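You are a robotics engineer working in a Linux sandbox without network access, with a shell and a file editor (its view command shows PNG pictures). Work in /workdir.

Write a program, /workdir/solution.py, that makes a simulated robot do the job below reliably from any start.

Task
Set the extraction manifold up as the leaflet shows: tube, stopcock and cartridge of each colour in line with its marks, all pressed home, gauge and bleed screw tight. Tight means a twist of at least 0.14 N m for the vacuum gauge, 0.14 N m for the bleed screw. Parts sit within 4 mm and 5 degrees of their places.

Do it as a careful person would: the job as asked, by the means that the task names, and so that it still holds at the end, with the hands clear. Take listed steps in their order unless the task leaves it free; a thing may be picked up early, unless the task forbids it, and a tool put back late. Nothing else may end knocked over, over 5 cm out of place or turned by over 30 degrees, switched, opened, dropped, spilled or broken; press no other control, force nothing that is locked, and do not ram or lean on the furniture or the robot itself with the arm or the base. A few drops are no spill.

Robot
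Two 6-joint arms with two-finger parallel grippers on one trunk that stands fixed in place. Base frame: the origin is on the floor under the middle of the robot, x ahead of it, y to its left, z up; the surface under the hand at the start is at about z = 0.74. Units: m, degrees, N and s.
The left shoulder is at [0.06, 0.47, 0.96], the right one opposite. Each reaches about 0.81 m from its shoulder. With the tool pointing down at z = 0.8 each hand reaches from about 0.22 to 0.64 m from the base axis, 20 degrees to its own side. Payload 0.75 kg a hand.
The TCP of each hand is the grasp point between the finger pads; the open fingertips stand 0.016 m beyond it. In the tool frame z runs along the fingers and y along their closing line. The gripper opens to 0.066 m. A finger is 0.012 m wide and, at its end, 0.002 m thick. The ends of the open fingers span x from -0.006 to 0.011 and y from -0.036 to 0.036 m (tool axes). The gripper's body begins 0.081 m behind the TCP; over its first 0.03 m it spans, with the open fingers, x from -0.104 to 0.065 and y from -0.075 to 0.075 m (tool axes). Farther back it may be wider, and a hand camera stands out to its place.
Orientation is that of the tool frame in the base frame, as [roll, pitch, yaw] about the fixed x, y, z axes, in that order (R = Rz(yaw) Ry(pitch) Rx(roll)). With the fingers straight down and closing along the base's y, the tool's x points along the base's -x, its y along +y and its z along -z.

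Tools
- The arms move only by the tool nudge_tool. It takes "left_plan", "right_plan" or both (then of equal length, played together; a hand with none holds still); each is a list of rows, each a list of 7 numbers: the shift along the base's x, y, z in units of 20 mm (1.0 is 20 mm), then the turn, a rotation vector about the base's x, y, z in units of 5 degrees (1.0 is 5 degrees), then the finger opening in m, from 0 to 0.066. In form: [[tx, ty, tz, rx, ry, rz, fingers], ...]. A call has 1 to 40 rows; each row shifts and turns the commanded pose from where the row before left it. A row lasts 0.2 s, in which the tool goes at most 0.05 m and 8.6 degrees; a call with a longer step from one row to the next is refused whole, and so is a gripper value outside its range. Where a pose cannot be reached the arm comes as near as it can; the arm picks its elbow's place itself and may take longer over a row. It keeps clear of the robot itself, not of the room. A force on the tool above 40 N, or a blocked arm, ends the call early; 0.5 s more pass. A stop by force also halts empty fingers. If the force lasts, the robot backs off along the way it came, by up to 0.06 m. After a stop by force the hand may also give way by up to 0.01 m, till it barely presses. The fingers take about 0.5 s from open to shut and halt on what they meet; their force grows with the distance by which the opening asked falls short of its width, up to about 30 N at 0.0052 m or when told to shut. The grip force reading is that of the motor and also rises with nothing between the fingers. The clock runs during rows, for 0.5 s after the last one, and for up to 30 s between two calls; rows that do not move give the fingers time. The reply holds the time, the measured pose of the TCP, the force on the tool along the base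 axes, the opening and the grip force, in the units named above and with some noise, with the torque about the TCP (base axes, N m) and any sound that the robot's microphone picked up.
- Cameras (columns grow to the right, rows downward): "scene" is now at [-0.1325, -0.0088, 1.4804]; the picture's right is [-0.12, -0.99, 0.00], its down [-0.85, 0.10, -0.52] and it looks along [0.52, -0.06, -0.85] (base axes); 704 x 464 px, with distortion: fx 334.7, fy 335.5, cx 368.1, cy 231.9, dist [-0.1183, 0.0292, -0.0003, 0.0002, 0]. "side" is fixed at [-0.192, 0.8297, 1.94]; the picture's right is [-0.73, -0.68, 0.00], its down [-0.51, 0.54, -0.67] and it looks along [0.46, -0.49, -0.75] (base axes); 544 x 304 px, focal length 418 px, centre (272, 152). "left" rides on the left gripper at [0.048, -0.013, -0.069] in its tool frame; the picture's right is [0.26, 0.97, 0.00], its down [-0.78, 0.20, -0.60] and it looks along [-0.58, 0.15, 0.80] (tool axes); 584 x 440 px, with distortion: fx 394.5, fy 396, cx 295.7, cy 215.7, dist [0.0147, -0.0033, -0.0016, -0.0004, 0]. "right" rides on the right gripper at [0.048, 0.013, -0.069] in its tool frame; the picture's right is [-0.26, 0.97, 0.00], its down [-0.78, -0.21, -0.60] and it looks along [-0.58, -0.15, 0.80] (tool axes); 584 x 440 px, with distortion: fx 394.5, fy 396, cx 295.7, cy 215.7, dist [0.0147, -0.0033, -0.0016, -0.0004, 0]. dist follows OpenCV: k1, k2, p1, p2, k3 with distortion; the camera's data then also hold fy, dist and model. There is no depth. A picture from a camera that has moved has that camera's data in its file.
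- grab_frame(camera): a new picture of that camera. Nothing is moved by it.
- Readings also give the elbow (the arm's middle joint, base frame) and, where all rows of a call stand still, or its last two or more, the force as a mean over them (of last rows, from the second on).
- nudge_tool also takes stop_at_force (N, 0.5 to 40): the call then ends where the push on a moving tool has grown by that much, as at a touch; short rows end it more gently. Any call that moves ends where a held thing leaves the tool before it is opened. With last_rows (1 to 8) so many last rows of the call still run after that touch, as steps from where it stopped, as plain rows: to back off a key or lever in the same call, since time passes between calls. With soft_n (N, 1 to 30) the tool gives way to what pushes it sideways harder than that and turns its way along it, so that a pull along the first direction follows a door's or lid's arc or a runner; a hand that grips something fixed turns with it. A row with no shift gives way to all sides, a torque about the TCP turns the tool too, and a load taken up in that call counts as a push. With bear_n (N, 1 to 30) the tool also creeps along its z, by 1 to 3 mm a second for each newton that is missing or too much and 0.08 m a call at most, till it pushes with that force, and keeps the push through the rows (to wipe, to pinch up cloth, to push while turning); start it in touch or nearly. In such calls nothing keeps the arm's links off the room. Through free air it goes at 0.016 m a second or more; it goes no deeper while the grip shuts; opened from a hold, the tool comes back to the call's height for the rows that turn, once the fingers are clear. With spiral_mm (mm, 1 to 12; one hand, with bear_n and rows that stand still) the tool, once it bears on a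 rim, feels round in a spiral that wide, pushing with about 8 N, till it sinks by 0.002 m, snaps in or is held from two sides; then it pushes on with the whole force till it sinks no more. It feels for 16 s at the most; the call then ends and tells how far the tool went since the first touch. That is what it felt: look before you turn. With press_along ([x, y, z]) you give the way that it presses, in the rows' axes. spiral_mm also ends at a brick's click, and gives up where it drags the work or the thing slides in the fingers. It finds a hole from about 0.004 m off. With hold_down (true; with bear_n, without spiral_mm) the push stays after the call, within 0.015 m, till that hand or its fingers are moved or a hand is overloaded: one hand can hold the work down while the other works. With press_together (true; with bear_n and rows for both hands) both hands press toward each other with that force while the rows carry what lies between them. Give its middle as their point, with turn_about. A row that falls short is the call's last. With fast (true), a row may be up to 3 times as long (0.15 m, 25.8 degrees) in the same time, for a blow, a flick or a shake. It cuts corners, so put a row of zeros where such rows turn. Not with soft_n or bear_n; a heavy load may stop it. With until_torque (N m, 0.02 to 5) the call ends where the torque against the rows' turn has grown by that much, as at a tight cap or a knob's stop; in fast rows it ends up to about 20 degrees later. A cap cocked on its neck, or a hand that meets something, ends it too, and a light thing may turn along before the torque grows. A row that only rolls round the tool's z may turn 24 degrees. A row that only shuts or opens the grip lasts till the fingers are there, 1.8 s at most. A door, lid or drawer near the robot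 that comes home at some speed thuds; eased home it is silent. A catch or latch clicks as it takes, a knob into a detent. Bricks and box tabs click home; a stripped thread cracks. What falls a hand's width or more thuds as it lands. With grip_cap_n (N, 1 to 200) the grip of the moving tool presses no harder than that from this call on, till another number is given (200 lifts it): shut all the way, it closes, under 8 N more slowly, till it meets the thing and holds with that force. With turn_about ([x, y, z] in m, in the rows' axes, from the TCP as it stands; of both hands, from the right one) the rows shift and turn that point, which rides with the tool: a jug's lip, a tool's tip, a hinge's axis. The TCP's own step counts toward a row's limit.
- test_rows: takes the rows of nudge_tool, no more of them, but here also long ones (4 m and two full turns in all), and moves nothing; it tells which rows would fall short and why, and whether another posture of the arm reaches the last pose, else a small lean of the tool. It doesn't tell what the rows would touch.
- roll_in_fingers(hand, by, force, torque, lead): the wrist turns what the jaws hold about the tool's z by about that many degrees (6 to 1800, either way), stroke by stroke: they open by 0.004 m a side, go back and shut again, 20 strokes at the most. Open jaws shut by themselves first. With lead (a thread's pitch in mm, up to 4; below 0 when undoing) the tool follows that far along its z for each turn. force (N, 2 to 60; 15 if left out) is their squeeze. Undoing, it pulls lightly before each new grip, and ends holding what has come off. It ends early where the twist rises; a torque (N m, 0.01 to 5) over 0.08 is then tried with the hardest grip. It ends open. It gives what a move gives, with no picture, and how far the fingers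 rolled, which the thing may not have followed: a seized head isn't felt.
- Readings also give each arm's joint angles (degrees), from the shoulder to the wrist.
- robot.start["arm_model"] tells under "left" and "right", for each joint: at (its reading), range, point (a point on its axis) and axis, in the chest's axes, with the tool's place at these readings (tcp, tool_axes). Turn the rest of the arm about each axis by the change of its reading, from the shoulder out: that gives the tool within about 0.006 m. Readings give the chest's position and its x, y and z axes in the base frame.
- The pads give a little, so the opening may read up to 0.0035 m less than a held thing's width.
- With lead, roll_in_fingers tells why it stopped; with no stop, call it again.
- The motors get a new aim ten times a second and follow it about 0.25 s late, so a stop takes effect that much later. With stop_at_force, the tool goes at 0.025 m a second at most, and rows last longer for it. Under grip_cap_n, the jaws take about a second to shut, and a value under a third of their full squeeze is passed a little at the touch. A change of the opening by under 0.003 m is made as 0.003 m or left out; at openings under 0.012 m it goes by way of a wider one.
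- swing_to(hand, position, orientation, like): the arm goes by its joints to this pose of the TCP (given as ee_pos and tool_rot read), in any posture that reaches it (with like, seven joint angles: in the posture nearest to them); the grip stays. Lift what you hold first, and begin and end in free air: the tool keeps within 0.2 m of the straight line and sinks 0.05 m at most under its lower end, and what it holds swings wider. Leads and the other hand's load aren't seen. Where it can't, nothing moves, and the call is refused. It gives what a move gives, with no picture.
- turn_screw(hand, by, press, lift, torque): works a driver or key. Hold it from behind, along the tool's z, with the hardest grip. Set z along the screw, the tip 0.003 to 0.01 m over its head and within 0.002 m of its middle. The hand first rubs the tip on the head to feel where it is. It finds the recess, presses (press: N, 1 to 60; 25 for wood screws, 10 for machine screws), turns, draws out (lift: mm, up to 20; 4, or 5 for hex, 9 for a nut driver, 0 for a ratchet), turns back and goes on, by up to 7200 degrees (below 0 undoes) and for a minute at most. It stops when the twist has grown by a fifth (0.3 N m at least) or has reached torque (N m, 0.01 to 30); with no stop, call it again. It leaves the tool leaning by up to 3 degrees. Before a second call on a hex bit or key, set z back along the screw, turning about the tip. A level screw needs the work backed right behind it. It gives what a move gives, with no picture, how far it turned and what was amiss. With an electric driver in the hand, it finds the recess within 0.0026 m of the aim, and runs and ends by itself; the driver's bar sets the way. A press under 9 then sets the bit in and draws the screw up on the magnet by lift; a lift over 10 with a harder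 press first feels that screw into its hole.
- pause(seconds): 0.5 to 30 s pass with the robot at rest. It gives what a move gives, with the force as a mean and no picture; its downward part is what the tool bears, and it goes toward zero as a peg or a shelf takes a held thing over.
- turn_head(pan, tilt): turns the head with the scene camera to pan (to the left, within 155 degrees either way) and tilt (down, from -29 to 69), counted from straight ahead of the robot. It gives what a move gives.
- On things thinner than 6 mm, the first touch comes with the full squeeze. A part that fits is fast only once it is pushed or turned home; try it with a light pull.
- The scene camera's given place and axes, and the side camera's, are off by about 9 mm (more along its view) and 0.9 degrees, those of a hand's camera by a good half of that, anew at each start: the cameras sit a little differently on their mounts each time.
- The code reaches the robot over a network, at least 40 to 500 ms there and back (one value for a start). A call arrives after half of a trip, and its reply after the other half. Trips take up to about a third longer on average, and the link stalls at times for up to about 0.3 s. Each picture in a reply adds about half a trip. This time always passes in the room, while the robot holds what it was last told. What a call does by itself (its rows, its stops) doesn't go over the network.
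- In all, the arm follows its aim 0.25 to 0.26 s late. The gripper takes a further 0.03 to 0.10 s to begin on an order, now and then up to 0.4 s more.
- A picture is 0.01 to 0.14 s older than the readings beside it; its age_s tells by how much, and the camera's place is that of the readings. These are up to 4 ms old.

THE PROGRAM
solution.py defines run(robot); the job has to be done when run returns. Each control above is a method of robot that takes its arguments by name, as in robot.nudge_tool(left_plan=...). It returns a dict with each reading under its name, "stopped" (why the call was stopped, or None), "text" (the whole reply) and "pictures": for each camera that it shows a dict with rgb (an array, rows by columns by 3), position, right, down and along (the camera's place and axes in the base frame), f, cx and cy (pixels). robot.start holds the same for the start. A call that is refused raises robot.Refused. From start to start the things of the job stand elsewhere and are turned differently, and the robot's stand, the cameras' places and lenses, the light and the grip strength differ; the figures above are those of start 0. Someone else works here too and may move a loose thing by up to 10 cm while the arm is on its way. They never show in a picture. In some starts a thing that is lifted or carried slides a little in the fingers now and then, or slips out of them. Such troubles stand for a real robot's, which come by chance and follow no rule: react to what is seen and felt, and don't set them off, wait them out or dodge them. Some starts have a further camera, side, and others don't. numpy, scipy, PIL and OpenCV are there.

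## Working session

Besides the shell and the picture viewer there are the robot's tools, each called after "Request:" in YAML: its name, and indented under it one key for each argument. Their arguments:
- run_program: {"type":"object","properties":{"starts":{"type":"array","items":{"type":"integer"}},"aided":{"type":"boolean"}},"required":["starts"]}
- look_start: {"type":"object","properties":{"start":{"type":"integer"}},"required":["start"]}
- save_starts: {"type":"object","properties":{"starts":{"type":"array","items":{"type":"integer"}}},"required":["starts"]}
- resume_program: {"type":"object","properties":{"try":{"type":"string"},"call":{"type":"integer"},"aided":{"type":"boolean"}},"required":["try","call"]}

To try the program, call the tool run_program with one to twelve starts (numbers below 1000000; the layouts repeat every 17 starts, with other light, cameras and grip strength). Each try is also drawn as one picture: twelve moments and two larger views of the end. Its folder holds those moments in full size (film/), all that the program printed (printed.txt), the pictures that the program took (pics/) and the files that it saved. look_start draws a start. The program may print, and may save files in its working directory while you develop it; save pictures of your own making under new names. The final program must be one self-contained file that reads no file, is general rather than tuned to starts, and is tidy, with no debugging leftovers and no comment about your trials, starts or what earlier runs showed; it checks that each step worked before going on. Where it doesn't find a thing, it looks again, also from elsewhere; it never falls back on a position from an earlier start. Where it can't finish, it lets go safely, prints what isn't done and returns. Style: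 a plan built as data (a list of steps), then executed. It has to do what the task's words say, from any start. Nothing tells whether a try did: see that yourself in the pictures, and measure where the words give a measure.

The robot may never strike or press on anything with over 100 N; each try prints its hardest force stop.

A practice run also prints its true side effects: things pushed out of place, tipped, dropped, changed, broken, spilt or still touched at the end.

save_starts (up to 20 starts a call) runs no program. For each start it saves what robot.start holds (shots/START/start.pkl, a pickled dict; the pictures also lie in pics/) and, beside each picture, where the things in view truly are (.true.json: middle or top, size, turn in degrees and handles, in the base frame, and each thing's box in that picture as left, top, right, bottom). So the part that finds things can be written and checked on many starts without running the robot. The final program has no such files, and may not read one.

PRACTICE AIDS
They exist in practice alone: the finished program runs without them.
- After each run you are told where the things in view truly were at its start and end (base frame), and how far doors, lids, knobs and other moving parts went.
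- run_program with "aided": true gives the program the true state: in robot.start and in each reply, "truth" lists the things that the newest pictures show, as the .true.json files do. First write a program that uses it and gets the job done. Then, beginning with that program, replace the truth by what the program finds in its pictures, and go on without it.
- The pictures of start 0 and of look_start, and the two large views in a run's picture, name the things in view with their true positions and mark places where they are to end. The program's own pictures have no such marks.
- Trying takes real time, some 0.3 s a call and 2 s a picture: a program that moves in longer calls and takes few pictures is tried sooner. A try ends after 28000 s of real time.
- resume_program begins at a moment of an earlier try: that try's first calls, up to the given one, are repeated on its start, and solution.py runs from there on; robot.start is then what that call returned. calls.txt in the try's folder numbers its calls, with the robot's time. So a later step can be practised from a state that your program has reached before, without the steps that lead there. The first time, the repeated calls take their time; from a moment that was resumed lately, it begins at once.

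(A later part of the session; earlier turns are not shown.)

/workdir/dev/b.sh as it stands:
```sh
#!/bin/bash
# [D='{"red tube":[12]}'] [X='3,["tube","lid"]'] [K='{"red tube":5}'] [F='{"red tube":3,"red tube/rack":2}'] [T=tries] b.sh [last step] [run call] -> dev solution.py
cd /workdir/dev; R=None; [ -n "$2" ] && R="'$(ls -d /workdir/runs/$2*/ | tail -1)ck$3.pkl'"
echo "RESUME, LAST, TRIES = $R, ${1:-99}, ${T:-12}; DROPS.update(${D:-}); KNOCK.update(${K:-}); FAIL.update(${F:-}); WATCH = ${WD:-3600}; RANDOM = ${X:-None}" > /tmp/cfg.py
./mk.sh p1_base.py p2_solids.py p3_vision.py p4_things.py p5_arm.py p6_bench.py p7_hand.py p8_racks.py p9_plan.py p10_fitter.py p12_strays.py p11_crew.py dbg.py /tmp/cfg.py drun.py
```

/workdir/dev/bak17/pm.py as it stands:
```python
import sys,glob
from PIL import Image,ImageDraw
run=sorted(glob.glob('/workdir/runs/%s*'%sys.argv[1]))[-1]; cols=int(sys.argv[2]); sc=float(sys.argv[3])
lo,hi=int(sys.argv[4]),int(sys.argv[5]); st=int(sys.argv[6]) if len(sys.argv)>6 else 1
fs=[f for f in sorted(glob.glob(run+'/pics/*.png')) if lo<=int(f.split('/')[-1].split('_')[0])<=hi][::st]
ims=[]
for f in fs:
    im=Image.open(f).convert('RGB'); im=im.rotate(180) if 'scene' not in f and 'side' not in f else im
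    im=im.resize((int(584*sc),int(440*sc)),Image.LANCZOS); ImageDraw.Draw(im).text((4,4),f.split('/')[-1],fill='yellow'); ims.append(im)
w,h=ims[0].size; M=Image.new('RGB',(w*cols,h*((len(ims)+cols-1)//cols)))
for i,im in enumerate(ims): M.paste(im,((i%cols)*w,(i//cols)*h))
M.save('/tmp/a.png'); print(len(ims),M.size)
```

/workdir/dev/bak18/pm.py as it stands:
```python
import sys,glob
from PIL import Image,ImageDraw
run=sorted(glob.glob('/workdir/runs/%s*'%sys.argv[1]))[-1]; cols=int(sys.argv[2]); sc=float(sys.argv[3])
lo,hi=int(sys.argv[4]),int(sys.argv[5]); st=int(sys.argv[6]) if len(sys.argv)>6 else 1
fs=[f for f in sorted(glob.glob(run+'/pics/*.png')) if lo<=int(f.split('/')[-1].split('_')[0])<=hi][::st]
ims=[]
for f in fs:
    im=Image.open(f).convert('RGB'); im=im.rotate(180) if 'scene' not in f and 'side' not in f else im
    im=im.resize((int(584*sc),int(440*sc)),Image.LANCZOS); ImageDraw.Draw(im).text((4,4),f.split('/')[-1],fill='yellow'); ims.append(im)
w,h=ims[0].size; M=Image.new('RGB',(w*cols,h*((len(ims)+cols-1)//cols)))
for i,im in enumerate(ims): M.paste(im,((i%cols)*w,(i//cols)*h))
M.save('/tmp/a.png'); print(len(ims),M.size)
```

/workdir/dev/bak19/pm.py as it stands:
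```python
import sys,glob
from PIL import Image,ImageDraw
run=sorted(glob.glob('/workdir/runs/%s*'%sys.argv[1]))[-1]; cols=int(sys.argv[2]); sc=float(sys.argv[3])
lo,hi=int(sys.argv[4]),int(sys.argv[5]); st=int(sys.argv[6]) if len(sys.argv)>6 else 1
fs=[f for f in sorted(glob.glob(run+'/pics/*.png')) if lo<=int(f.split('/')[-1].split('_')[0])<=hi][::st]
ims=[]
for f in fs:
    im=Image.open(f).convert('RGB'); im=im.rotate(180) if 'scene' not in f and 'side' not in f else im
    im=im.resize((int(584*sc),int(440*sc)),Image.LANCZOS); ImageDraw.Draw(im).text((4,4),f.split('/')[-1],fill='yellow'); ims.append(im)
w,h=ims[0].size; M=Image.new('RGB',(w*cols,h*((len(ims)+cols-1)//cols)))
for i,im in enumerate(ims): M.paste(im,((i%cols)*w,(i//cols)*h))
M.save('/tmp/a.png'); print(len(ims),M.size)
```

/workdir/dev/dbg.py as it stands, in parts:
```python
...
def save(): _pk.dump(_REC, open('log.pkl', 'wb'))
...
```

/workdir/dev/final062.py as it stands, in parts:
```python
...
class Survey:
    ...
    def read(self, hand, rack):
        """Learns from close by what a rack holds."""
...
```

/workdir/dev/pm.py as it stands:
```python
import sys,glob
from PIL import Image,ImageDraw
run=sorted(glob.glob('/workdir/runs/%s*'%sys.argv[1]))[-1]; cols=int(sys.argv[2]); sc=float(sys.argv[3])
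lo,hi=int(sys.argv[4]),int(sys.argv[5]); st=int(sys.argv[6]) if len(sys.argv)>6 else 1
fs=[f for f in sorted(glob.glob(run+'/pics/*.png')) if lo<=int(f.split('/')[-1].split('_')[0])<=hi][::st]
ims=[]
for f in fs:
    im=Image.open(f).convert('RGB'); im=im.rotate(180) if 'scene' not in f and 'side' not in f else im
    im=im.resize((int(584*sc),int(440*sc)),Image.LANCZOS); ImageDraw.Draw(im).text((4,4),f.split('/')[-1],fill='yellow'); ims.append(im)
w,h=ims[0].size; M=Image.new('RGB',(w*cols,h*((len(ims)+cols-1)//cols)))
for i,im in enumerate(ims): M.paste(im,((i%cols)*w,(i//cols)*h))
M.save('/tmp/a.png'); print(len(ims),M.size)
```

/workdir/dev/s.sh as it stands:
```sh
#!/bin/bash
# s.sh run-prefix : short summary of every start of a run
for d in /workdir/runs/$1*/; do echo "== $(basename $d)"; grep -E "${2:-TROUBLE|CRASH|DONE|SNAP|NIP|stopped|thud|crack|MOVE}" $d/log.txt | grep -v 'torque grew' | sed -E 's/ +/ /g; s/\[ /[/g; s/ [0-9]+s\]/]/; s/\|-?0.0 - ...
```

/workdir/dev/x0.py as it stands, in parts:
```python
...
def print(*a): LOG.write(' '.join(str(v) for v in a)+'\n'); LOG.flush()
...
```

```bash
cd /workdir/dev; sed -n 70,100p dbg.py; cat drun.py | head -50; ./b.sh 9; wc -l ../solution.py
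```

```text
    if T[0] and T[1]:
        p, q = T[0][0], T[1][0]; f = planar(*p['centre'][:2], p['yaw'], BENCH)
        log('   TRUE', b, 'in', a, (apply(inverse(f), q['centre']) * 1e3).round(1), 'yaw', wrap(q['yaw'] - p['yaw']), 'tilts', p.get('tilt'), q.get('tilt'), 'foot', q['foot_top_z'], 'base', p['centre'], p['yaw'])
    else: log('   TRUE unseen', a, b)

DROPS = {}
def random_drops(robot, n, kinds):
    g = np.random.default_rng(int(abs(robot.start['left_ee_pos'][0] * 1e4 + robot.start['right_ee_pos'][1] * 3e5)))
    for kind in g.choice(kinds, n, replace=n > len(kinds)):
        DROPS.setdefault(g.choice(COLOURS) + ' ' + kind if kind in BANDS else str(kind), []).append(int(g.integers(4, 27)))
    log('DROPS', DROPS)
_close0 = Fitter.close_on
def _close(self, name, *a):
    _close0(self, name, *a); _S['held'] = self.width; todo = DROPS.get(name)
    if todo and 'tighten' not in _who() + _sys._getframe(1).f_code.co_name: _S['drop'], _S['dropper'] = todo.pop(0), self.side
Fitter.close_on = _close
_let0 = Fitter.let_go
def _let(self, *a, **k): _S['drop'] = None; _let0(self, *a, **k)
Fitter.let_go = _let
_make0 = make_out
def make_out(bench, views):
    frame = _make0(bench, views); st = bench.stray
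    _REC.append(dict(n=-2, ks=[v.k for v in views], frames=[v.picture.frame for v in views], bench=views[0].picture.bench, scenes=[v.scene for v in views], name=st.name, part=next(iter(st.holds), None), result=frame, call=_S['calls'], truth=_S['last'].get('truth'), things=[(t.name, t.frame, dict(t.holds)) for t in bench.things], ground=bench.ground))
    return frame
_sur0 = Surplus.__init__
def _sur(self, *a, **k): _sur0(self, *a, **k); self.k = _S['grabs'] - 1
Surplus.__init__ = _sur
class _P(_pk.Pickler):
    def persistent_id(self, o):
        if isinstance(o, Spy): return 'robot'
        if isinstance(o, type) and globals().get(o.__name__) is o: return o.__name__
def restore(robot):
    class U(_pk.Unpickler):
        def persistent_load(self, p): return robot if p == 'robot' else globals()[p]
    crew, s = U(open(RESUME, 'rb')).load(); _S.update(s, grabs=0); b = crew.bench
    for h in crew.hands: h.__dict__.setdefault('drags', [4.0])
    if hasattr(b, 'bare'): b.ground = cv2.erode(b.bare, np.ones((5, 5))); crew.aside = []
    b.__dict__.setdefault('stray', None); crew.swings = list(getattr(crew, 'swings', (-15, 75, -35, 35, -75, 15))); crew.__dict__.setdefault('mapped', True)
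    for t in b.things: t._models = {}
    for t in b.racks: t.solids = make_rack(t.name[:-5]).solids
    for h in crew.hands:
        if h.linkage.limits[4, 0] < 0: h.linkage.limits += np.radians([8, -8]); h.linkage.limits[3], h.linkage.limits[4, 0] = np.radians((-120, 120)), np.radians(10)
    return crew
def _alarm(*a): raise RuntimeError('watchdog')
def run(robot):
    import signal; signal.signal(signal.SIGALRM, _alarm); signal.alarm(int(WATCH))
    robot = Spy(robot); crew = restore(robot) if RESUME else Crew(robot); first = _S.get('step', 0); trouble = None
    if RANDOM: random_drops(robot, *RANDOM)
    if RESUME: c = make_carrier(); crew.bench.carrier.solids, crew.bench.carrier.own_probes, crew.bench.carrier._models = c.solids, c.own_probes, {}
    h = crew.holder
    if h and h.width < 3 * MM:
        e, h.load, h.choice = h.choice.errand, None, None; crew.bench.lose(e.source, e.part, h.tool[:3, 3]); trouble = Trouble('old drop')
    for i, (words, step, *args) in list(enumerate(PLAN))[first:LAST]:
        _S['step'] = i; log('######', i, words); checkpoint(crew)
        for attempt in range(TRIES):
            try:
                if trouble: crew.recover(trouble)
                trouble = None; step(crew, *args); break
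            except Trouble as t:
                trouble = t; log('TROUBLE', type(t).__name__, t, '@', _tb()); checkpoint(crew)
            except Exception:
                log('CRASH', repr(_sys.exc_info()[1]), _tb()); print('crashed in', words); _dump(); return
        else: print('failed in', words, trouble); _dump(); return
    _dump(); log('DONE')
def _tb():
    import traceback; return '<'.join('%s:%d' % (f.name, f.lineno) for f in traceback.extract_tb(_sys.exc_info()[2])[:0:-1])
def _dump(): _P(open('fits.pkl', 'wb')).dump(_REC)
3070 ../solution.py
```

Request:
run_program:
  starts: [147,156,150,164]
  aided: true

```text
start 147: the program ran to its end; ended at 1122 s after 455 calls; force stops 0; side effects: none; picture: runs/063_start147/film.png
truly, at the start (base frame, m): manifold tank middle [0.39, -0.026, 0.787], turned 5.0 degrees; tube carrier middle [0.44, 0.419, 0.782], turned -149.0 degrees; manifold lid middle [0.283, -0.254, 0.765], turned -95.0 degrees; red collection tube middle [0.302, 0.153, 0.781], turned -105.0 degrees; yellow collection tube middle [0.331, 0.26, 0.781], turned -105.0 degrees; green collection tube middle [0.292, 0.117, 0.781], turned -105.0 degrees; blue collection tube middle [0.321, 0.225, 0.781], turned -105.0 degrees; purple collection tube middle [0.312, 0.189, 0.781], turned -105.0 degrees; red stopcock middle [0.411, -0.302, 0.766], turned -104.0 degrees; red cartridge middle [0.557, 0.227, 0.781], turned -86.0 degrees; yellow stopcock middle [0.402, -0.337, 0.766], turned -104.0 degrees; yellow cartridge middle [0.564, 0.116, 0.781], turned -86.0 degrees; green stopcock middle [0.429, -0.23, 0.766], turned -104.0 degrees; green cartridge middle [0.56, 0.19, 0.781], turned -86.0 degrees; blue stopcock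 middle [0.392, -0.373, 0.766], turned -104.0 degrees; blue cartridge middle [0.555, 0.264, 0.781], turned -86.0 degrees
truly, at the end (base frame, m): manifold tank middle [0.385, -0.001, 0.787], turned -80.0 degrees; tube carrier middle [0.386, -0.002, 0.788], turned -80.0 degrees; manifold lid middle [0.386, -0.006, 0.832], turned -81.0 degrees; green collection tube middle [0.386, -0.002, 0.787], turned -152.0 degrees; red stopcock middle [0.411, -0.302, 0.766], turned -104.0 degrees; red cartridge middle [0.557, 0.227, 0.781], turned -86.0 degrees; yellow stopcock middle [0.402, -0.337, 0.766], turned -104.0 degrees; yellow cartridge middle [0.564, 0.116, 0.781], turned -86.0 degrees; green stopcock middle [0.429, -0.23, 0.766], turned -104.0 degrees; green cartridge middle [0.56, 0.19, 0.781], turned -86.0 degrees; blue stopcock middle [0.392, -0.373, 0.766], turned -104.0 degrees; blue cartridge middle [0.555, 0.264, 0.781], turned -86.0 degrees; purple stopcock middle [0.42, -0.266, 0.766], turned -104.0 degrees; purple cartridge middle [0.562, 0.153, 0.781], turned -86.0 degrees; vacuum gauge middle [0.366, 0.115, 0.867], turned -92.0 degrees; bleed screw middle [0.403, -0.114, 0.864], turned -40.0 degrees

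start 156: the program ran to its end; ended at 1040 s after 448 calls; force stops 0; side effects: none; picture: runs/063_start156/film.png
truly, at the start (base frame, m): manifold tank middle [0.423, 0.066, 0.787], turned 169.0 degrees; tube carrier middle [0.314, 0.318, 0.782], turned -91.0 degrees; manifold lid middle [0.345, -0.202, 0.765], turned 80.0 degrees; red collection tube middle [0.409, 0.211, 0.781], turned -92.0 degrees; yellow collection tube middle [0.414, 0.322, 0.781], turned -92.0 degrees; green collection tube middle [0.408, 0.174, 0.781], turned -92.0 degrees; blue collection tube middle [0.412, 0.285, 0.781], turned -92.0 degrees; purple collection tube middle [0.411, 0.248, 0.781], turned -92.0 degrees; red stopcock middle [0.473, -0.22, 0.766], turned -88.0 degrees; red cartridge middle [0.547, 0.323, 0.781], turned -102.0 degrees; yellow stopcock middle [0.475, -0.257, 0.766], turned -88.0 degrees; yellow cartridge middle [0.524, 0.214, 0.781], turned -102.0 degrees; green stopcock middle [0.471, -0.146, 0.766], turned -88.0 degrees; green cartridge middle [0.539, 0.287, 0.781], turned -102.0 degrees; blue stopcock middle [0.476, -0.294, 0.766], turned -88.0 degrees; blue cartridge middle [0.555, 0.359, 0.781], turned -102.0 degrees
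truly, at the end (base frame, m): manifold tank middle [0.33, -0.043, 0.787], turned 88.0 degrees; tube carrier middle [0.329, -0.044, 0.788], turned -92.0 degrees; manifold lid middle [0.33, -0.049, 0.832], turned -92.0 degrees; red collection tube middle [0.332, 0.025, 0.787], turned -154.0 degrees; yellow collection tube middle [0.33, -0.009, 0.787], turned -165.0 degrees; green collection tube middle [0.329, -0.044, 0.787], turned -137.0 degrees; blue collection tube middle [0.327, -0.078, 0.787], turned 179.0 degrees; purple collection tube middle [0.326, -0.112, 0.787], turned 105.0 degrees; red stopcock middle [0.473, -0.22, 0.766], turned -88.0 degrees; red cartridge middle [0.547, 0.323, 0.781], turned -102.0 degrees; yellow cartridge middle [0.524, 0.214, 0.781], turned -102.0 degrees; green stopcock middle [0.471, -0.146, 0.766], turned -88.0 degrees; green cartridge middle [0.539, 0.287, 0.781], turned -102.0 degrees; blue cartridge middle [0.555, 0.359, 0.781], turned -102.0 degrees; purple cartridge middle [0.532, 0.251, 0.781], turned -102.0 degrees; vacuum gauge middle [0.335, 0.073, 0.867], turned -82.0 degrees

start 150: the program ran to its end; ended at 1187 s after 442 calls; force stops 0; side effects: none; picture: runs/063_start150/film.png
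truly, at the start (base frame, m): manifold tank middle [0.472, -0.05, 0.787], turned -177.0 degrees; tube carrier middle [0.307, 0.176, 0.782], turned -90.0 degrees; manifold lid middle [0.333, -0.305, 0.765], turned 95.0 degrees; red collection tube middle [0.464, 0.209, 0.781], turned -66.0 degrees; yellow collection tube middle [0.418, 0.311, 0.781], turned -66.0 degrees; green collection tube middle [0.479, 0.175, 0.781], turned -66.0 degrees; blue collection tube middle [0.433, 0.277, 0.781], turned -66.0 degrees; purple collection tube middle [0.448, 0.243, 0.781], turned -66.0 degrees; red stopcock middle [0.433, -0.383, 0.766], turned -89.0 degrees; red cartridge middle [0.568, 0.273, 0.781], turned -98.0 degrees; yellow stopcock middle [0.433, -0.42, 0.766], turned -89.0 degrees; yellow cartridge middle [0.552, 0.163, 0.781], turned -98.0 degrees; green stopcock middle [0.431, -0.309, 0.766], turned -89.0 degrees; green cartridge middle [0.562, 0.236, 0.781], turned -98.0 degrees; blue stopcock middle [0.434, -0.457, 0.766], turned -89.0 degrees; blue cartridge middle [0.573, 0.31, 0.781], turned -98.0 degrees
truly, at the end (base frame, m): manifold tank middle [0.436, -0.003, 0.787], turned 114.0 degrees; tube carrier middle [0.436, -0.003, 0.788], turned -66.0 degrees; manifold lid middle [0.438, -0.008, 0.832], turned -66.0 degrees; red collection tube middle [0.409, 0.06, 0.787], turned -164.0 degrees; yellow collection tube middle [0.422, 0.029, 0.787], turned 174.0 degrees; green collection tube middle [0.436, -0.003, 0.787], turned -170.0 degrees; blue collection tube middle [0.45, -0.034, 0.787], turned -171.0 degrees; purple collection tube middle [0.463, -0.066, 0.787], turned -170.0 degrees; red stopcock middle [0.433, -0.383, 0.766], turned -89.0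 degrees; red cartridge middle [0.568, 0.273, 0.781], turned -98.0 degrees; yellow stopcock middle [0.433, -0.42, 0.766], turned -89.0 degrees; yellow cartridge middle [0.552, 0.163, 0.781], turned -98.0 degrees; green stopcock middle [0.431, -0.309, 0.766], turned -89.0 degrees; green cartridge middle [0.562, 0.236, 0.781], turned -98.0 degrees; blue stopcock middle [0.434, -0.457, 0.766], turned -89.0 degrees; blue cartridge middle [0.573, 0.31, 0.781], turned -98.0 degrees

start 164: the program ran to its end; ended at 1094 s after 425 calls; force stops 0; side effects: none; picture: runs/063_start164/film.png
truly, at the start (base frame, m): manifold tank middle [0.39, -0.026, 0.787], turned 5.0 degrees; tube carrier middle [0.44, 0.419, 0.782], turned -149.0 degrees; manifold lid middle [0.283, -0.254, 0.765], turned -95.0 degrees; red collection tube middle [0.302, 0.153, 0.781], turned -105.0 degrees; yellow collection tube middle [0.331, 0.26, 0.781], turned -105.0 degrees; green collection tube middle [0.292, 0.117, 0.781], turned -105.0 degrees; blue collection tube middle [0.321, 0.225, 0.781], turned -105.0 degrees; purple collection tube middle [0.312, 0.189, 0.781], turned -105.0 degrees; red stopcock middle [0.411, -0.302, 0.766], turned -104.0 degrees; red cartridge middle [0.557, 0.227, 0.781], turned -86.0 degrees; yellow stopcock middle [0.402, -0.337, 0.766], turned -104.0 degrees; yellow cartridge middle [0.564, 0.116, 0.781], turned -86.0 degrees; green stopcock middle [0.429, -0.23, 0.766], turned -104.0 degrees; green cartridge middle [0.56, 0.19, 0.781], turned -86.0 degrees; blue stopcock middle [0.392, -0.373, 0.766], turned -104.0 degrees; blue cartridge middle [0.555, 0.264, 0.781], turned -86.0 degrees
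truly, at the end (base frame, m): manifold tank middle [0.364, -0.041, 0.787], turned -38.0 degrees; tube carrier middle [0.364, -0.042, 0.788], turned -38.0 degrees; manifold lid middle [0.368, -0.043, 0.832], turned -39.0 degrees; green collection tube middle [0.364, -0.042, 0.787], turned -142.0 degrees; red stopcock middle [0.411, -0.302, 0.766], turned -104.0 degrees; red cartridge middle [0.557, 0.227, 0.781], turned -86.0 degrees; yellow stopcock middle [0.402, -0.337, 0.766], turned -104.0 degrees; yellow cartridge middle [0.564, 0.116, 0.781], turned -86.0 degrees; green stopcock middle [0.429, -0.23, 0.766], turned -104.0 degrees; green cartridge middle [0.56, 0.19, 0.781], turned -86.0 degrees; blue stopcock middle [0.392, -0.373, 0.766], turned -104.0 degrees; blue cartridge middle [0.555, 0.264, 0.781], turned -86.0 degrees; purple stopcock middle [0.42, -0.266, 0.766], turned -104.0 degrees; purple cartridge middle [0.562, 0.153, 0.781], turned -86.0 degrees; vacuum gauge middle [0.273, 0.033, 0.867], turned -69.0 degrees; bleed screw middle [0.454, -0.112, 0.864], turned -45.0 degrees
```

```bash
cd /workdir/dev; for s in 147 156 150 164; do ls ../runs/063_start$s | grep '^ck' | sed 's/ck//;s/.pkl//' | sort -n | tail -2 | tr '\n' ' '; echo; done; W=170 ./s.sh 063_start150 'TROUBLE|CRASH|MOVE|ASIDE|COST|=====  *(lid|carrier)' | head -20; c=$(ls ../runs/063_start147 | grep '^ck' | sed 's/ck//;s/.pkl//' | sort -n | tail -1); ./b.sh 10 063_start147 $c; echo $c
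```

```text
338 366 
336 365 
331 359 
315 342 
== 063_start150
[41] COST 2.45
[41] MOVE right (0, -36, 0, 28, 1.0) (471.2 -49.6 3.2) (451.2 30.4 13.2)
[53] COST 2.58
[53] COST 2.55
[53] COST 2.58
[53] ===== carrier left cost 0.27 tilt 24 head -0 turns 0 0
[80] COST 2.55
[80] COST 2.55
[204] COST 2.06
[204] MOVE left (0, 36, 0, 28, 1.0) (451.7 25.8 14.0) (431.7 -14.2 -66.0)
[217] COST 1.80
[217] ===== lid right cost 0.41 tilt 30 head -0 turns 0 0
366
```

Request:
resume_program:
  try: "063_start147"
  call: 366
  aided: true

```text
start 147: the program ran to its end; ended at 1348 s after 239 calls; force stops 0; side effects: none; picture: runs/064_start147/film.png
truly, at the start (base frame, m): manifold tank middle [0.39, -0.026, 0.787], turned 5.0 degrees; tube carrier middle [0.44, 0.419, 0.782], turned -149.0 degrees; manifold lid middle [0.283, -0.254, 0.765], turned -95.0 degrees; red collection tube middle [0.302, 0.153, 0.781], turned -105.0 degrees; yellow collection tube middle [0.331, 0.26, 0.781], turned -105.0 degrees; green collection tube middle [0.292, 0.117, 0.781], turned -105.0 degrees; blue collection tube middle [0.321, 0.225, 0.781], turned -105.0 degrees; purple collection tube middle [0.312, 0.189, 0.781], turned -105.0 degrees; red stopcock middle [0.411, -0.302, 0.766], turned -104.0 degrees; red cartridge middle [0.557, 0.227, 0.781], turned -86.0 degrees; yellow stopcock middle [0.402, -0.337, 0.766], turned -104.0 degrees; yellow cartridge middle [0.564, 0.116, 0.781], turned -86.0 degrees; green stopcock middle [0.429, -0.23, 0.766], turned -104.0 degrees; green cartridge middle [0.56, 0.19, 0.781], turned -86.0 degrees; blue stopcock middle [0.392, -0.373, 0.766], turned -104.0 degrees; blue cartridge middle [0.555, 0.264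, 0.781], turned -86.0 degrees
truly, at the end (base frame, m): manifold tank middle [0.384, -0.001, 0.787], turned -80.0 degrees; tube carrier middle [0.386, -0.002, 0.788], turned -80.0 degrees; manifold lid middle [0.386, -0.007, 0.832], turned -81.0 degrees; red collection tube middle [0.375, 0.065, 0.787], turned -144.0 degrees; yellow collection tube middle [0.38, 0.031, 0.787], turned -142.0 degrees; green collection tube middle [0.385, -0.002, 0.787], turned -152.0 degrees; blue collection tube middle [0.392, -0.036, 0.787], turned -170.0 degrees; purple collection tube middle [0.397, -0.069, 0.787], turned -170.0 degrees; red stopcock middle [0.369, 0.065, 0.867], turned -81.0 degrees; red cartridge middle [0.557, 0.227, 0.781], turned -86.0 degrees; yellow stopcock middle [0.375, 0.032, 0.867], turned -79.0 degrees; yellow cartridge middle [0.564, 0.116, 0.781], turned -86.0 degrees; green stopcock middle [0.38, -0.002, 0.867], turned -80.0 degrees; green cartridge middle [0.56, 0.19, 0.781], turned -86.0 degrees; blue stopcock middle [0.386, -0.035, 0.867], turned -83.0 degrees; blue cartridge middle [0.555, 0.264, 0.781], turned -86.0 degrees
```

```bash
cd /workdir/dev; grep -E "=====|over|load \(|TRUE|PUSH|CHECK lid stop|TOP|snap" ../runs/064_start147/log.txt | sed -n '/===== red stop/,$p' | sed -E 's/tilts.*base//; s/ F \[.*\]//' | cut -c1-140 | head -90
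```

```text
[457 1115s] ===== red stopcock right cost 0.33 tilt 28 head 100 turns 0 0
[474 1149s] over (0, 0) (0.4 -0.5 10.9|-0.1 -0.0 0.3)
[474 1149s]    TRUE red stopcock in lid [-72.6  -4.7 137. ] yaw 0.0  [0.385, -0.006, 0.832] -81.0
[475 1151s]     nudge r 6 push<snap_in<insert<deliver  w10.8 z891.1
[476 1151s]    fit p151 regard_load<regard_load<glance<snap_in s0.80 w0.60 d1.47 n61 ch [ 0.8 -0.  -0.2] [ 1.1  0.4 -1.1]
[476 1151s]    fit p151 glance<snap_in<insert<deliver s0.92 w0.59 d0.87 n117 ch [ 0.2  0.  -0.3] [-0.1  0.   0.1]
[476 1151s] load (-0.1 -0.5 7.7|0.1 0.2 -0.2) slid (-0.2 0.8 -0.6|1.1 0.4 -1.0)
[476 1151s]    TRUE red stopcock in lid [-72.6  -4.7 133. ] yaw -1.0  [0.385, -0.006, 0.832] -81.0
[477 1154s]     nudge r 5 lower<tug<snap_in<insert  w10.8 z899.0
[478 1154s]    fit p152 regard_load<regard_load<tug<snap_in s0.83 w0.60 d1.46 n63 ch [ 0.8  0.1 -0.2] [ 1.1  0.3 -1.3]
[478 1154s]    fit p152 tug<snap_in<insert<deliver s0.91 w0.76 d1.03 n94 ch [-0.  -0.7 -3.3] [-0.4  0.  -0. ]
[483 1160s] over (-1.2, 0) (0.6 -2.2 10.7|-0.1 -0.1 0.2)
[483 1160s]    TRUE red stopcock in lid [-71.8  -5.8 136. ] yaw 0.0  [0.385, -0.006, 0.832] -81.0
[484 1162s]     nudge r 6 push<snap_in<insert<deliver  w10.8 z885.7
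[485 1162s]    fit p154 regard_load<regard_load<glance<snap_in s0.83 w0.60 d1.57 n55 ch [ 0.8  0.3 -0.2] [ 1.4  0.3 -2.1]
[485 1162s]    fit p154 glance<snap_in<insert<deliver s0.79 w0.16 d0.98 n160 ch [ 0.4 -1.1 -0.8] [ 0.1 -0.1  0.3]
[485 1162s] load (0.7 -0.9 2.8|0.2 -0.4 -1.4) slid (-0.2 1.2 -0.6|1.4 0.3 -2.0)
[485 1162s]    TRUE red stopcock in lid [-73.9  -4.2 128. ] yaw -2.0  [0.385, -0.008, 0.832] -80.0
[486 1164s]     nudge r 6 push<snap_in<insert<deliver  w10.8 z885.6
[486 1164s] PUSH 10 False
[487 1164s]    fit p155 regard_load<regard_load<glance<snap_in s0.81 w0.60 d1.57 n54 ch [0.9 0.1 0. ] [ 0.9  0.2 -2.7]
[487 1164s]    fit p155 glance<snap_in<insert<deliver s0.84 w0.42 d0.79 n159 ch [1.1 0.  0.1] [ 0.1 -0.   0.2]
[487 1164s] load (-1.1 -0.6 2.8|-0.2 -0.2 -0.4) slid (-0.0 0.8 -0.4|0.9 0.2 -2.6)
[487 1164s]    TRUE red stopcock in lid [-74.8  -4.1 128. ] yaw -1.0  [0.385, -0.008, 0.832] -80.0
[488 1167s]     nudge r 6 push<snap_in<insert<deliver  w10.8 z884.7
[488 1167s] PUSH 16 False
[489 1167s]    fit p156 regard_load<regard_load<glance<snap_in s0.65 w0.31 d1.71 n58 ch [0.7 0.2 0.3] [ 0.8  0.2 -4.9]
[489 1167s]    fit p156 regard_load<regard_load<glance<snap_in s0.75 w0.48 d1.59 n56 ch [0.  0.6 0.2] [ 0.8  0.2 -2.9]
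[489 1167s]    fit p156 regard_load<regard_load<glance<snap_in s0.77 w0.44 d2.50 n56 ch [ 0.9 -0.1  0.8] [ 2.6  0.3 -5.4]
[489 1167s]    fit p156 glance<snap_in<insert<deliver s0.74 w0.23 d0.80 n168 ch [-0.1  0.1 -0.1] [0.1 0.  0. ]
[489 1167s] load (-0.7 0.0 2.1|1.1 -0.0 -2.5) slid (-0.2 1.8 -0.2|1.7 0.5 -5.5)
[489 1167s]    TRUE red stopcock in lid [-73.9  -4.2 128. ] yaw -3.0  [0.385, -0.008, 0.832] -80.0
[490 1169s]     nudge r 6 push<snap_in<insert<deliver  w10.6 z879.9 heard: snap
[490 1169s] PUSH 21 True
[491 1170s]     nudge r 3 ease<snap_in<insert<deliver  w10.6 z880.5
[491 1170s]    TRUE red stopcock in lid [-73.9  -4.2 127. ] yaw -1.0  [0.385, -0.008, 0.832] -80.0
[494 1173s] CHECK lid stopcock (-0.6 -0.3 1.4|0.5 -0.1 -0.8) s0.90
[494 1173s]    TRUE red stopcock in lid [-73.9  -4.2 127. ] yaw -1.0  [0.385, -0.008, 0.832] -80.0
[495 1176s] ===== yellow stopcock right cost 0.19 tilt 20 head 90 turns 0 0
[511 1205s] over (0, 0) (-0.2 0.8 12.1|0.1 -0.2 -0.2)
[511 1205s]    TRUE yellow stopcock in lid [-40.3  -4.1 139. ] yaw 0.0  [0.385, -0.008, 0.832] -80.0
[512 1208s]     nudge r 6 push<snap_in<insert<deliver  w11.0 z886.6
[513 1208s]    fit p165 regard_load<regard_load<glance<snap_in s0.45 w0.27 d1.74 n42 ch [0.6 0.  0.3] [-0.2 -0.1 -0.4]
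[513 1208s]    fit p165 regard_load<regard_load<glance<snap_in s0.74 w0.63 d1.50 n45 ch [ 0. -0. -0.] [ 0.3  0.1 -0.4]
[513 1208s]    fit p165 regard_load<regard_load<glance<snap_in s0.76 w0.54 d2.46 n44 ch [ 0.6 -1.1  1.7] [ 1.9 -0.2 -1.5]
[513 1208s]    fit p165 glance<snap_in<insert<deliver s0.91 w0.71 d0.35 n200 ch [ 0.1 -0.3 -0.4] [ 0.1 -0.   0.2]
[513 1208s] load (0.4 -0.1 1.4|0.1 -0.3 -0.6) slid (-0.1 0.9 -0.9|1.3 0.5 -1.6)
[513 1208s]    TRUE yellow stopcock in lid [-39.5  -5.2 128. ] yaw 0.0  [0.385, -0.008, 0.832] -80.0
[514 1210s]     nudge r 6 push<snap_in<insert<deliver  w11.0 z885.2 heard: snap
[514 1210s] PUSH 10 True
[515 1211s]     nudge r 2 ease<snap_in<insert<deliver  w11.0 z885.4
[515 1211s]    TRUE yellow stopcock in lid [-40.5  -5.  127. ] yaw 1.0  [0.385, -0.008, 0.832] -80.0
[518 1214s] CHECK lid stopcock (0.1 0.1 0.1|0.0 -0.0 0.6) s0.81
[518 1214s]    TRUE yellow stopcock in lid [-39.5  -5.2 127. ] yaw 1.0  [0.385, -0.008, 0.832] -80.0
[519 1217s] ===== green stopcock right cost 0.09 tilt 10 head 90 turns 0 0
[534 1241s] over (0, 0) (-0.1 -0.9 11.3|-0.1 -0.1 0.2)
[534 1241s]    TRUE green stopcock in lid [ -6.1  -6.  139. ] yaw 0.0  [0.385, -0.008, 0.832] -80.0
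[535 1244s]     nudge r 6 push<snap_in<insert<deliver  w11.0 z887.0
[536 1244s]    fit p174 regard_load<regard_load<glance<snap_in s0.61 w0.49 d1.70 n39 ch [-0.3  0.5 -0. ] [ 0.4  0.  -0.5]
[536 1244s]    fit p174 glance<snap_in<insert<deliver s0.88 w0.43 d0.43 n243 ch [ 0.4 -0.1 -0.6] [ 0.1  0.  -0. ]
[536 1244s] load (0.5 -0.4 0.9|0.0 -0.4 -0.9) slid (0.2 1.0 -0.8|0.5 0.2 -0.4)
[536 1244s]    TRUE green stopcock in lid [ -6.  -5. 128.] yaw 0.0  [0.385, -0.008, 0.832] -80.0
[537 1246s]     nudge r 6 push<snap_in<insert<deliver  w11.0 z886.6
[537 1246s] PUSH 10 False
[538 1246s]    fit p175 regard_load<regard_load<glance<snap_in s0.63 w0.62 d1.72 n41 ch [-0.3  0.5  0.1] [ 0.3  0.1 -0.4]
[538 1246s]    fit p175 glance<snap_in<insert<deliver s0.90 w0.47 d0.43 n243 ch [-0.1  0.5 -0.3] [0.1 0.  0. ]
[538 1246s] load (0.2 -0.3 0.9|0.0 -0.1 0.3) slid (0.2 1.0 -0.8|0.3 0.2 -0.3)
[538 1246s]    TRUE green stopcock in lid [ -6.  -5. 128.] yaw 1.0  [0.385, -0.008, 0.832] -80.0
[539 1248s]     nudge r 6 push<snap_in<insert<deliver  w11.0 z886.5
[539 1248s] PUSH 16 False
[540 1248s]    fit p176 regard_load<regard_load<glance<snap_in s0.61 w0.58 d1.75 n39 ch [-0.3  0.5  0. ] [ 0.3  0.  -0.2]
[540 1248s]    fit p176 glance<snap_in<insert<deliver s0.90 w0.53 d0.40 n243 ch [ 0.  -0.1 -0.2] [ 0.1 -0.   0. ]
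[540 1248s] load (-0.1 -0.3 1.0|-0.2 -0.3 -0.0) slid (0.2 1.0 -0.8|0.4 0.1 -0.1)
[540 1248s]    TRUE green stopcock in lid [ -6.  -5. 128.] yaw 0.0  [0.385, -0.008, 0.832] -80.0
[541 1251s]     nudge r 6 push<snap_in<insert<deliver  w11.0 z885.2 heard: snap
[541 1251s] PUSH 21 True
[542 1252s]     nudge r 3 ease<snap_in<insert<deliver  w11.0 z887.3
[542 1252s]    TRUE green stopcock in lid [ -6.1  -6.  129. ] yaw 1.0  [0.385, -0.008, 0.834] -80.0
[545 1255s] CHECK lid stopcock (0.1 0.1 0.0|0.1 0.1 0.5) s0.74
[545 1255s]    TRUE green stopcock in lid [ -5.8  -4.1 127. ] yaw 0.0  [0.385, -0.008, 0.832] -80.0
[546 1258s] ===== blue stopcock right cost 0.05 tilt 10 head 100 turns 0 0
[562 1285s] over (0, 0) (0.2 -0.7 11.3|0.1 0.2 -0.0)
[562 1285s]    TRUE blue stopcock in lid [ 28.4  -6.  139. ] yaw 0.0  [0.385, -0.008, 0.832] -80.0
[563 1288s]     nudge r 6 push<snap_in<insert<deliver  w10.8 z886.6
[564 1288s]    fit p185 regard_load<regard_load<glance<snap_in s0.69 w0.57 d1.76 n43 ch [0.5 0.2 0.7] [ 0.2  0.3 -1. ]
[564 1288s]    fit p185 glance<snap_in<insert<deliver s0.88 w0.75 d0.34 n255 ch [-0.  -0.3 -0.1] [ 0.1  0.  -0. ]
[564 1288s] load (-0.1 -0.4 1.4|-0.4 0.1 -0.3) slid (-0.2 -0.2 -0.0|-0.1 0.5 -0.7)
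[564 1288s]    TRUE blue stopcock in lid [ 28.6  -5.  128. ] yaw -1.0  [0.385, -0.008, 0.832] -80.0
[565 1290s]     nudge r 6 push<snap_in<insert<deliver  w10.8 z886.0
[565 1290s] PUSH 10 False
```

```bash
cd /workdir/dev; cp final062.py ../solution.py; cmp ../solution.py ../runs/062_start150/solution.py && echo same; python - <<'EOF'
from PIL import Image
import glob
d='/workdir/runs/062_start150/pics/'
a=[Image.open(d+n).convert('RGB').crop((130,150,620,370)) for n in ('006_scene.png','062_scene.png')]
M=Image.new('RGB',(980,220)); M.paste(a[0],(0,0)); M.paste(a[1],(490,0)); M.save('/tmp/b.png')
EOF
python pm.py 062_start150 5 0.4 40 70
```

```text
same
10 (1165, 352)
```

View /tmp/b.png

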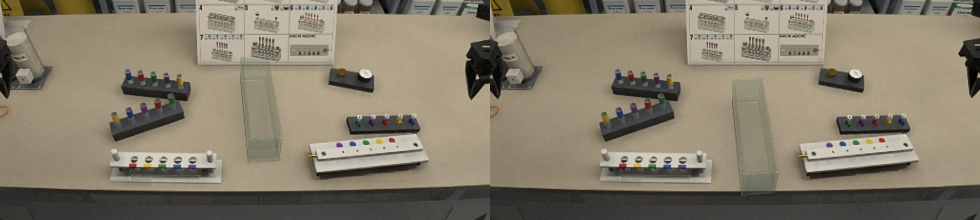

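View /tmp/a.png

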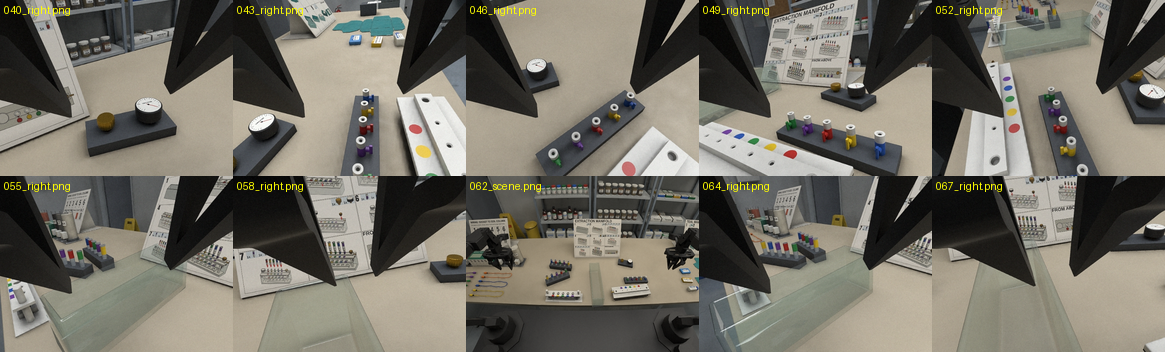

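```bash
cd /workdir/dev; cat > t129.py <<'EOF'
# pictures in which the fingers are shut on nothing
import sys,glob,cv2,numpy as np
ims=[]
for run in sys.argv[1:]:
    hits=[]
    for f in sorted(glob.glob('/workdir/runs/%s/pics/*t.png'%run)):
        im=cv2.imread(f)[::-1,::-1]; g=im.max(2)
        dark=(g<45).astype('uint8'); n,l=cv2.connectedComponents(dark[:260])
        row=dark[150:200]; 
        x=(250,330)
        if dark[120:200,200:400].mean()>0.62: hits.append(f)
    print(run,[h.split('/')[-1][:-4] for h in hits])
    for f in hits:
        im=np.ascontiguousarray(cv2.resize(cv2.imread(f)[::-1,::-1],None,fx=.34,fy=.34,interpolation=cv2.INTER_AREA)); cv2.putText(im,run[-3:]+' '+f.split('/')[-1][:-4],(3,12),0,.4,(0,255,255),1); ims.append(im)
ims=ims[:36]
while len(ims)%6: ims.append(ims[0]*0)
cv2.imwrite('/tmp/a.png',np.vstack([np.hstack(ims[i:i+6]) for i in range(0,len(ims),6)]))
EOF
python t129.py 062_start150 062_start152
```

```text
062_start150 ['153_left', '211_left', '237_left', '544_right', '546_right', '548_right', '552_right', '554_right', '557_right', '559_right', '561_right', '563_right', '578_right', '580_right', '582_right', '584_right', '586_right', '605_right', '607_right', '609_right', '611_right', '613_right', '628_right', '630_right', '632_right', '634_right', '636_right', '638_right', '656_right', '658_right', '660_right', '662_right', '665_right', '667_right', '669_right', '763_left', '766_left', '805_left', '808_left']
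062_start152 ['139_left', '194_left', '208_left', '220_left', '549_right', '603_right', '734_left', '773_left']
```

View /tmp/a.png

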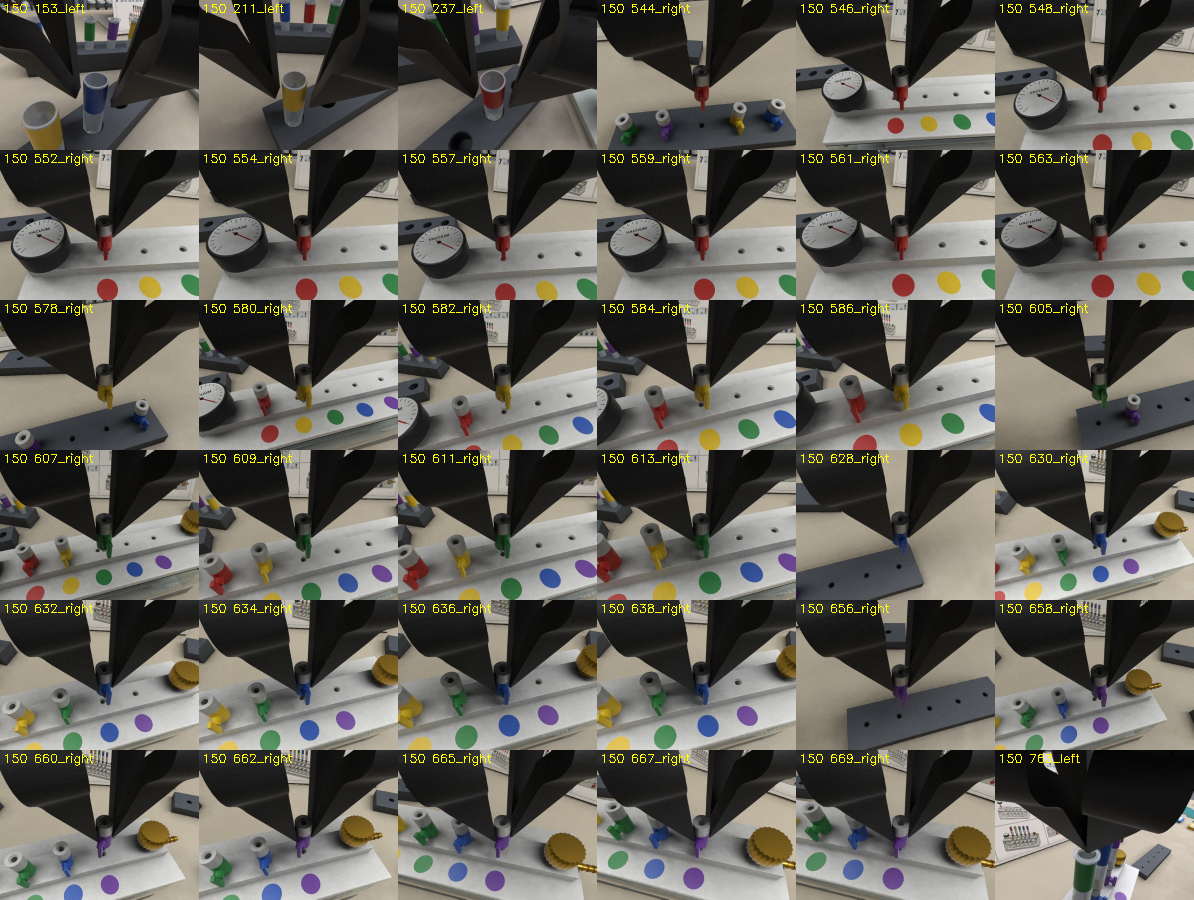

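```bash
cd /workdir; grep -nE "#D|log\(|truth|open\(|pickle|start [0-9]|trial|earlier run|TODO|checkpoint" solution.py; grep -nE "^(import|from) " solution.py; grep -n "print(" solution.py; sed -n 1,30p solution.py; tail -14 solution.py; python -c "import ast;ast.parse(open('solution.py').read())"; cmp solution.py dev/final062.py && echo same
```

```text
284:    logs = np.log(np.maximum(colours, 0) + 0.08)
285:    return np.stack([np.log(np.maximum(colours.mean(-1), 0) + 0.08),
301:    casts = np.log(pixels[:, 1:] / pixels[:, :2])
9:from collections import namedtuple
10:from contextlib import contextmanager, suppress
11:from functools import lru_cache
12:from itertools import islice, product
14:import cv2
15:import numpy as np
16:from scipy.optimize import least_squares, linear_sum_assignment
17:from scipy.sparse import csr_matrix
18:from scipy.sparse.csgraph import dijkstra
19:from scipy.spatial import ConvexHull
20:from scipy.spatial.distance import cdist
21:from scipy.spatial.transform import Rotation
2080:            print(f"Not done: the {errand.name} is in its hole, but {abs(yaw_of(off)):.0f} degrees out of line")
2847:                print(f"Trying again: {trouble}")
2885:            print(f"Giving up: {reason}. Not done:", "; ".join(words for words, *_ in PLAN[index:-1]))
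2887:        print(f"Done: {words}")
"""Sets up a vacuum extraction manifold with a two-armed robot.

The arms are soft and their readings are only roughly true, so every grasp and every insertion
is steered by the hand's own camera: solid models of the parts are fitted to the edges in its
pictures. The scene camera supplies a map of the bench, which is used to plan the grasps and to
carry the tank to where the arms reach it. What slips out of the fingers is looked for and taken
up again. The steps of the job are listed in PLAN, at the end.
"""
from collections import namedtuple
from contextlib import contextmanager, suppress
from functools import lru_cache
from itertools import islice, product

import cv2
import numpy as np
from scipy.optimize import least_squares, linear_sum_assignment
from scipy.sparse import csr_matrix
from scipy.sparse.csgraph import dijkstra
from scipy.spatial import ConvexHull
from scipy.spatial.distance import cdist
from scipy.spatial.transform import Rotation

MM = 0.001
BENCH = 0.74
UP = np.array([0.0, 0.0, 1.0])
COLOURS = ("red", "yellow", "green", "blue", "purple")


class Trouble(Exception):
    """A step could not be done."""
    ("take the hands away", Crew.park),
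]


def run(robot):
    crew = Crew(robot)
    for index, (words, step, *arguments) in enumerate(PLAN):
        try:
            crew.persist(step, *arguments)
        except Exception as reason:
            crew.give_up()
            print(f"Giving up: {reason}. Not done:", "; ".join(words for words, *_ in PLAN[index:-1]))
            return
        print(f"Done: {words}")
same
```

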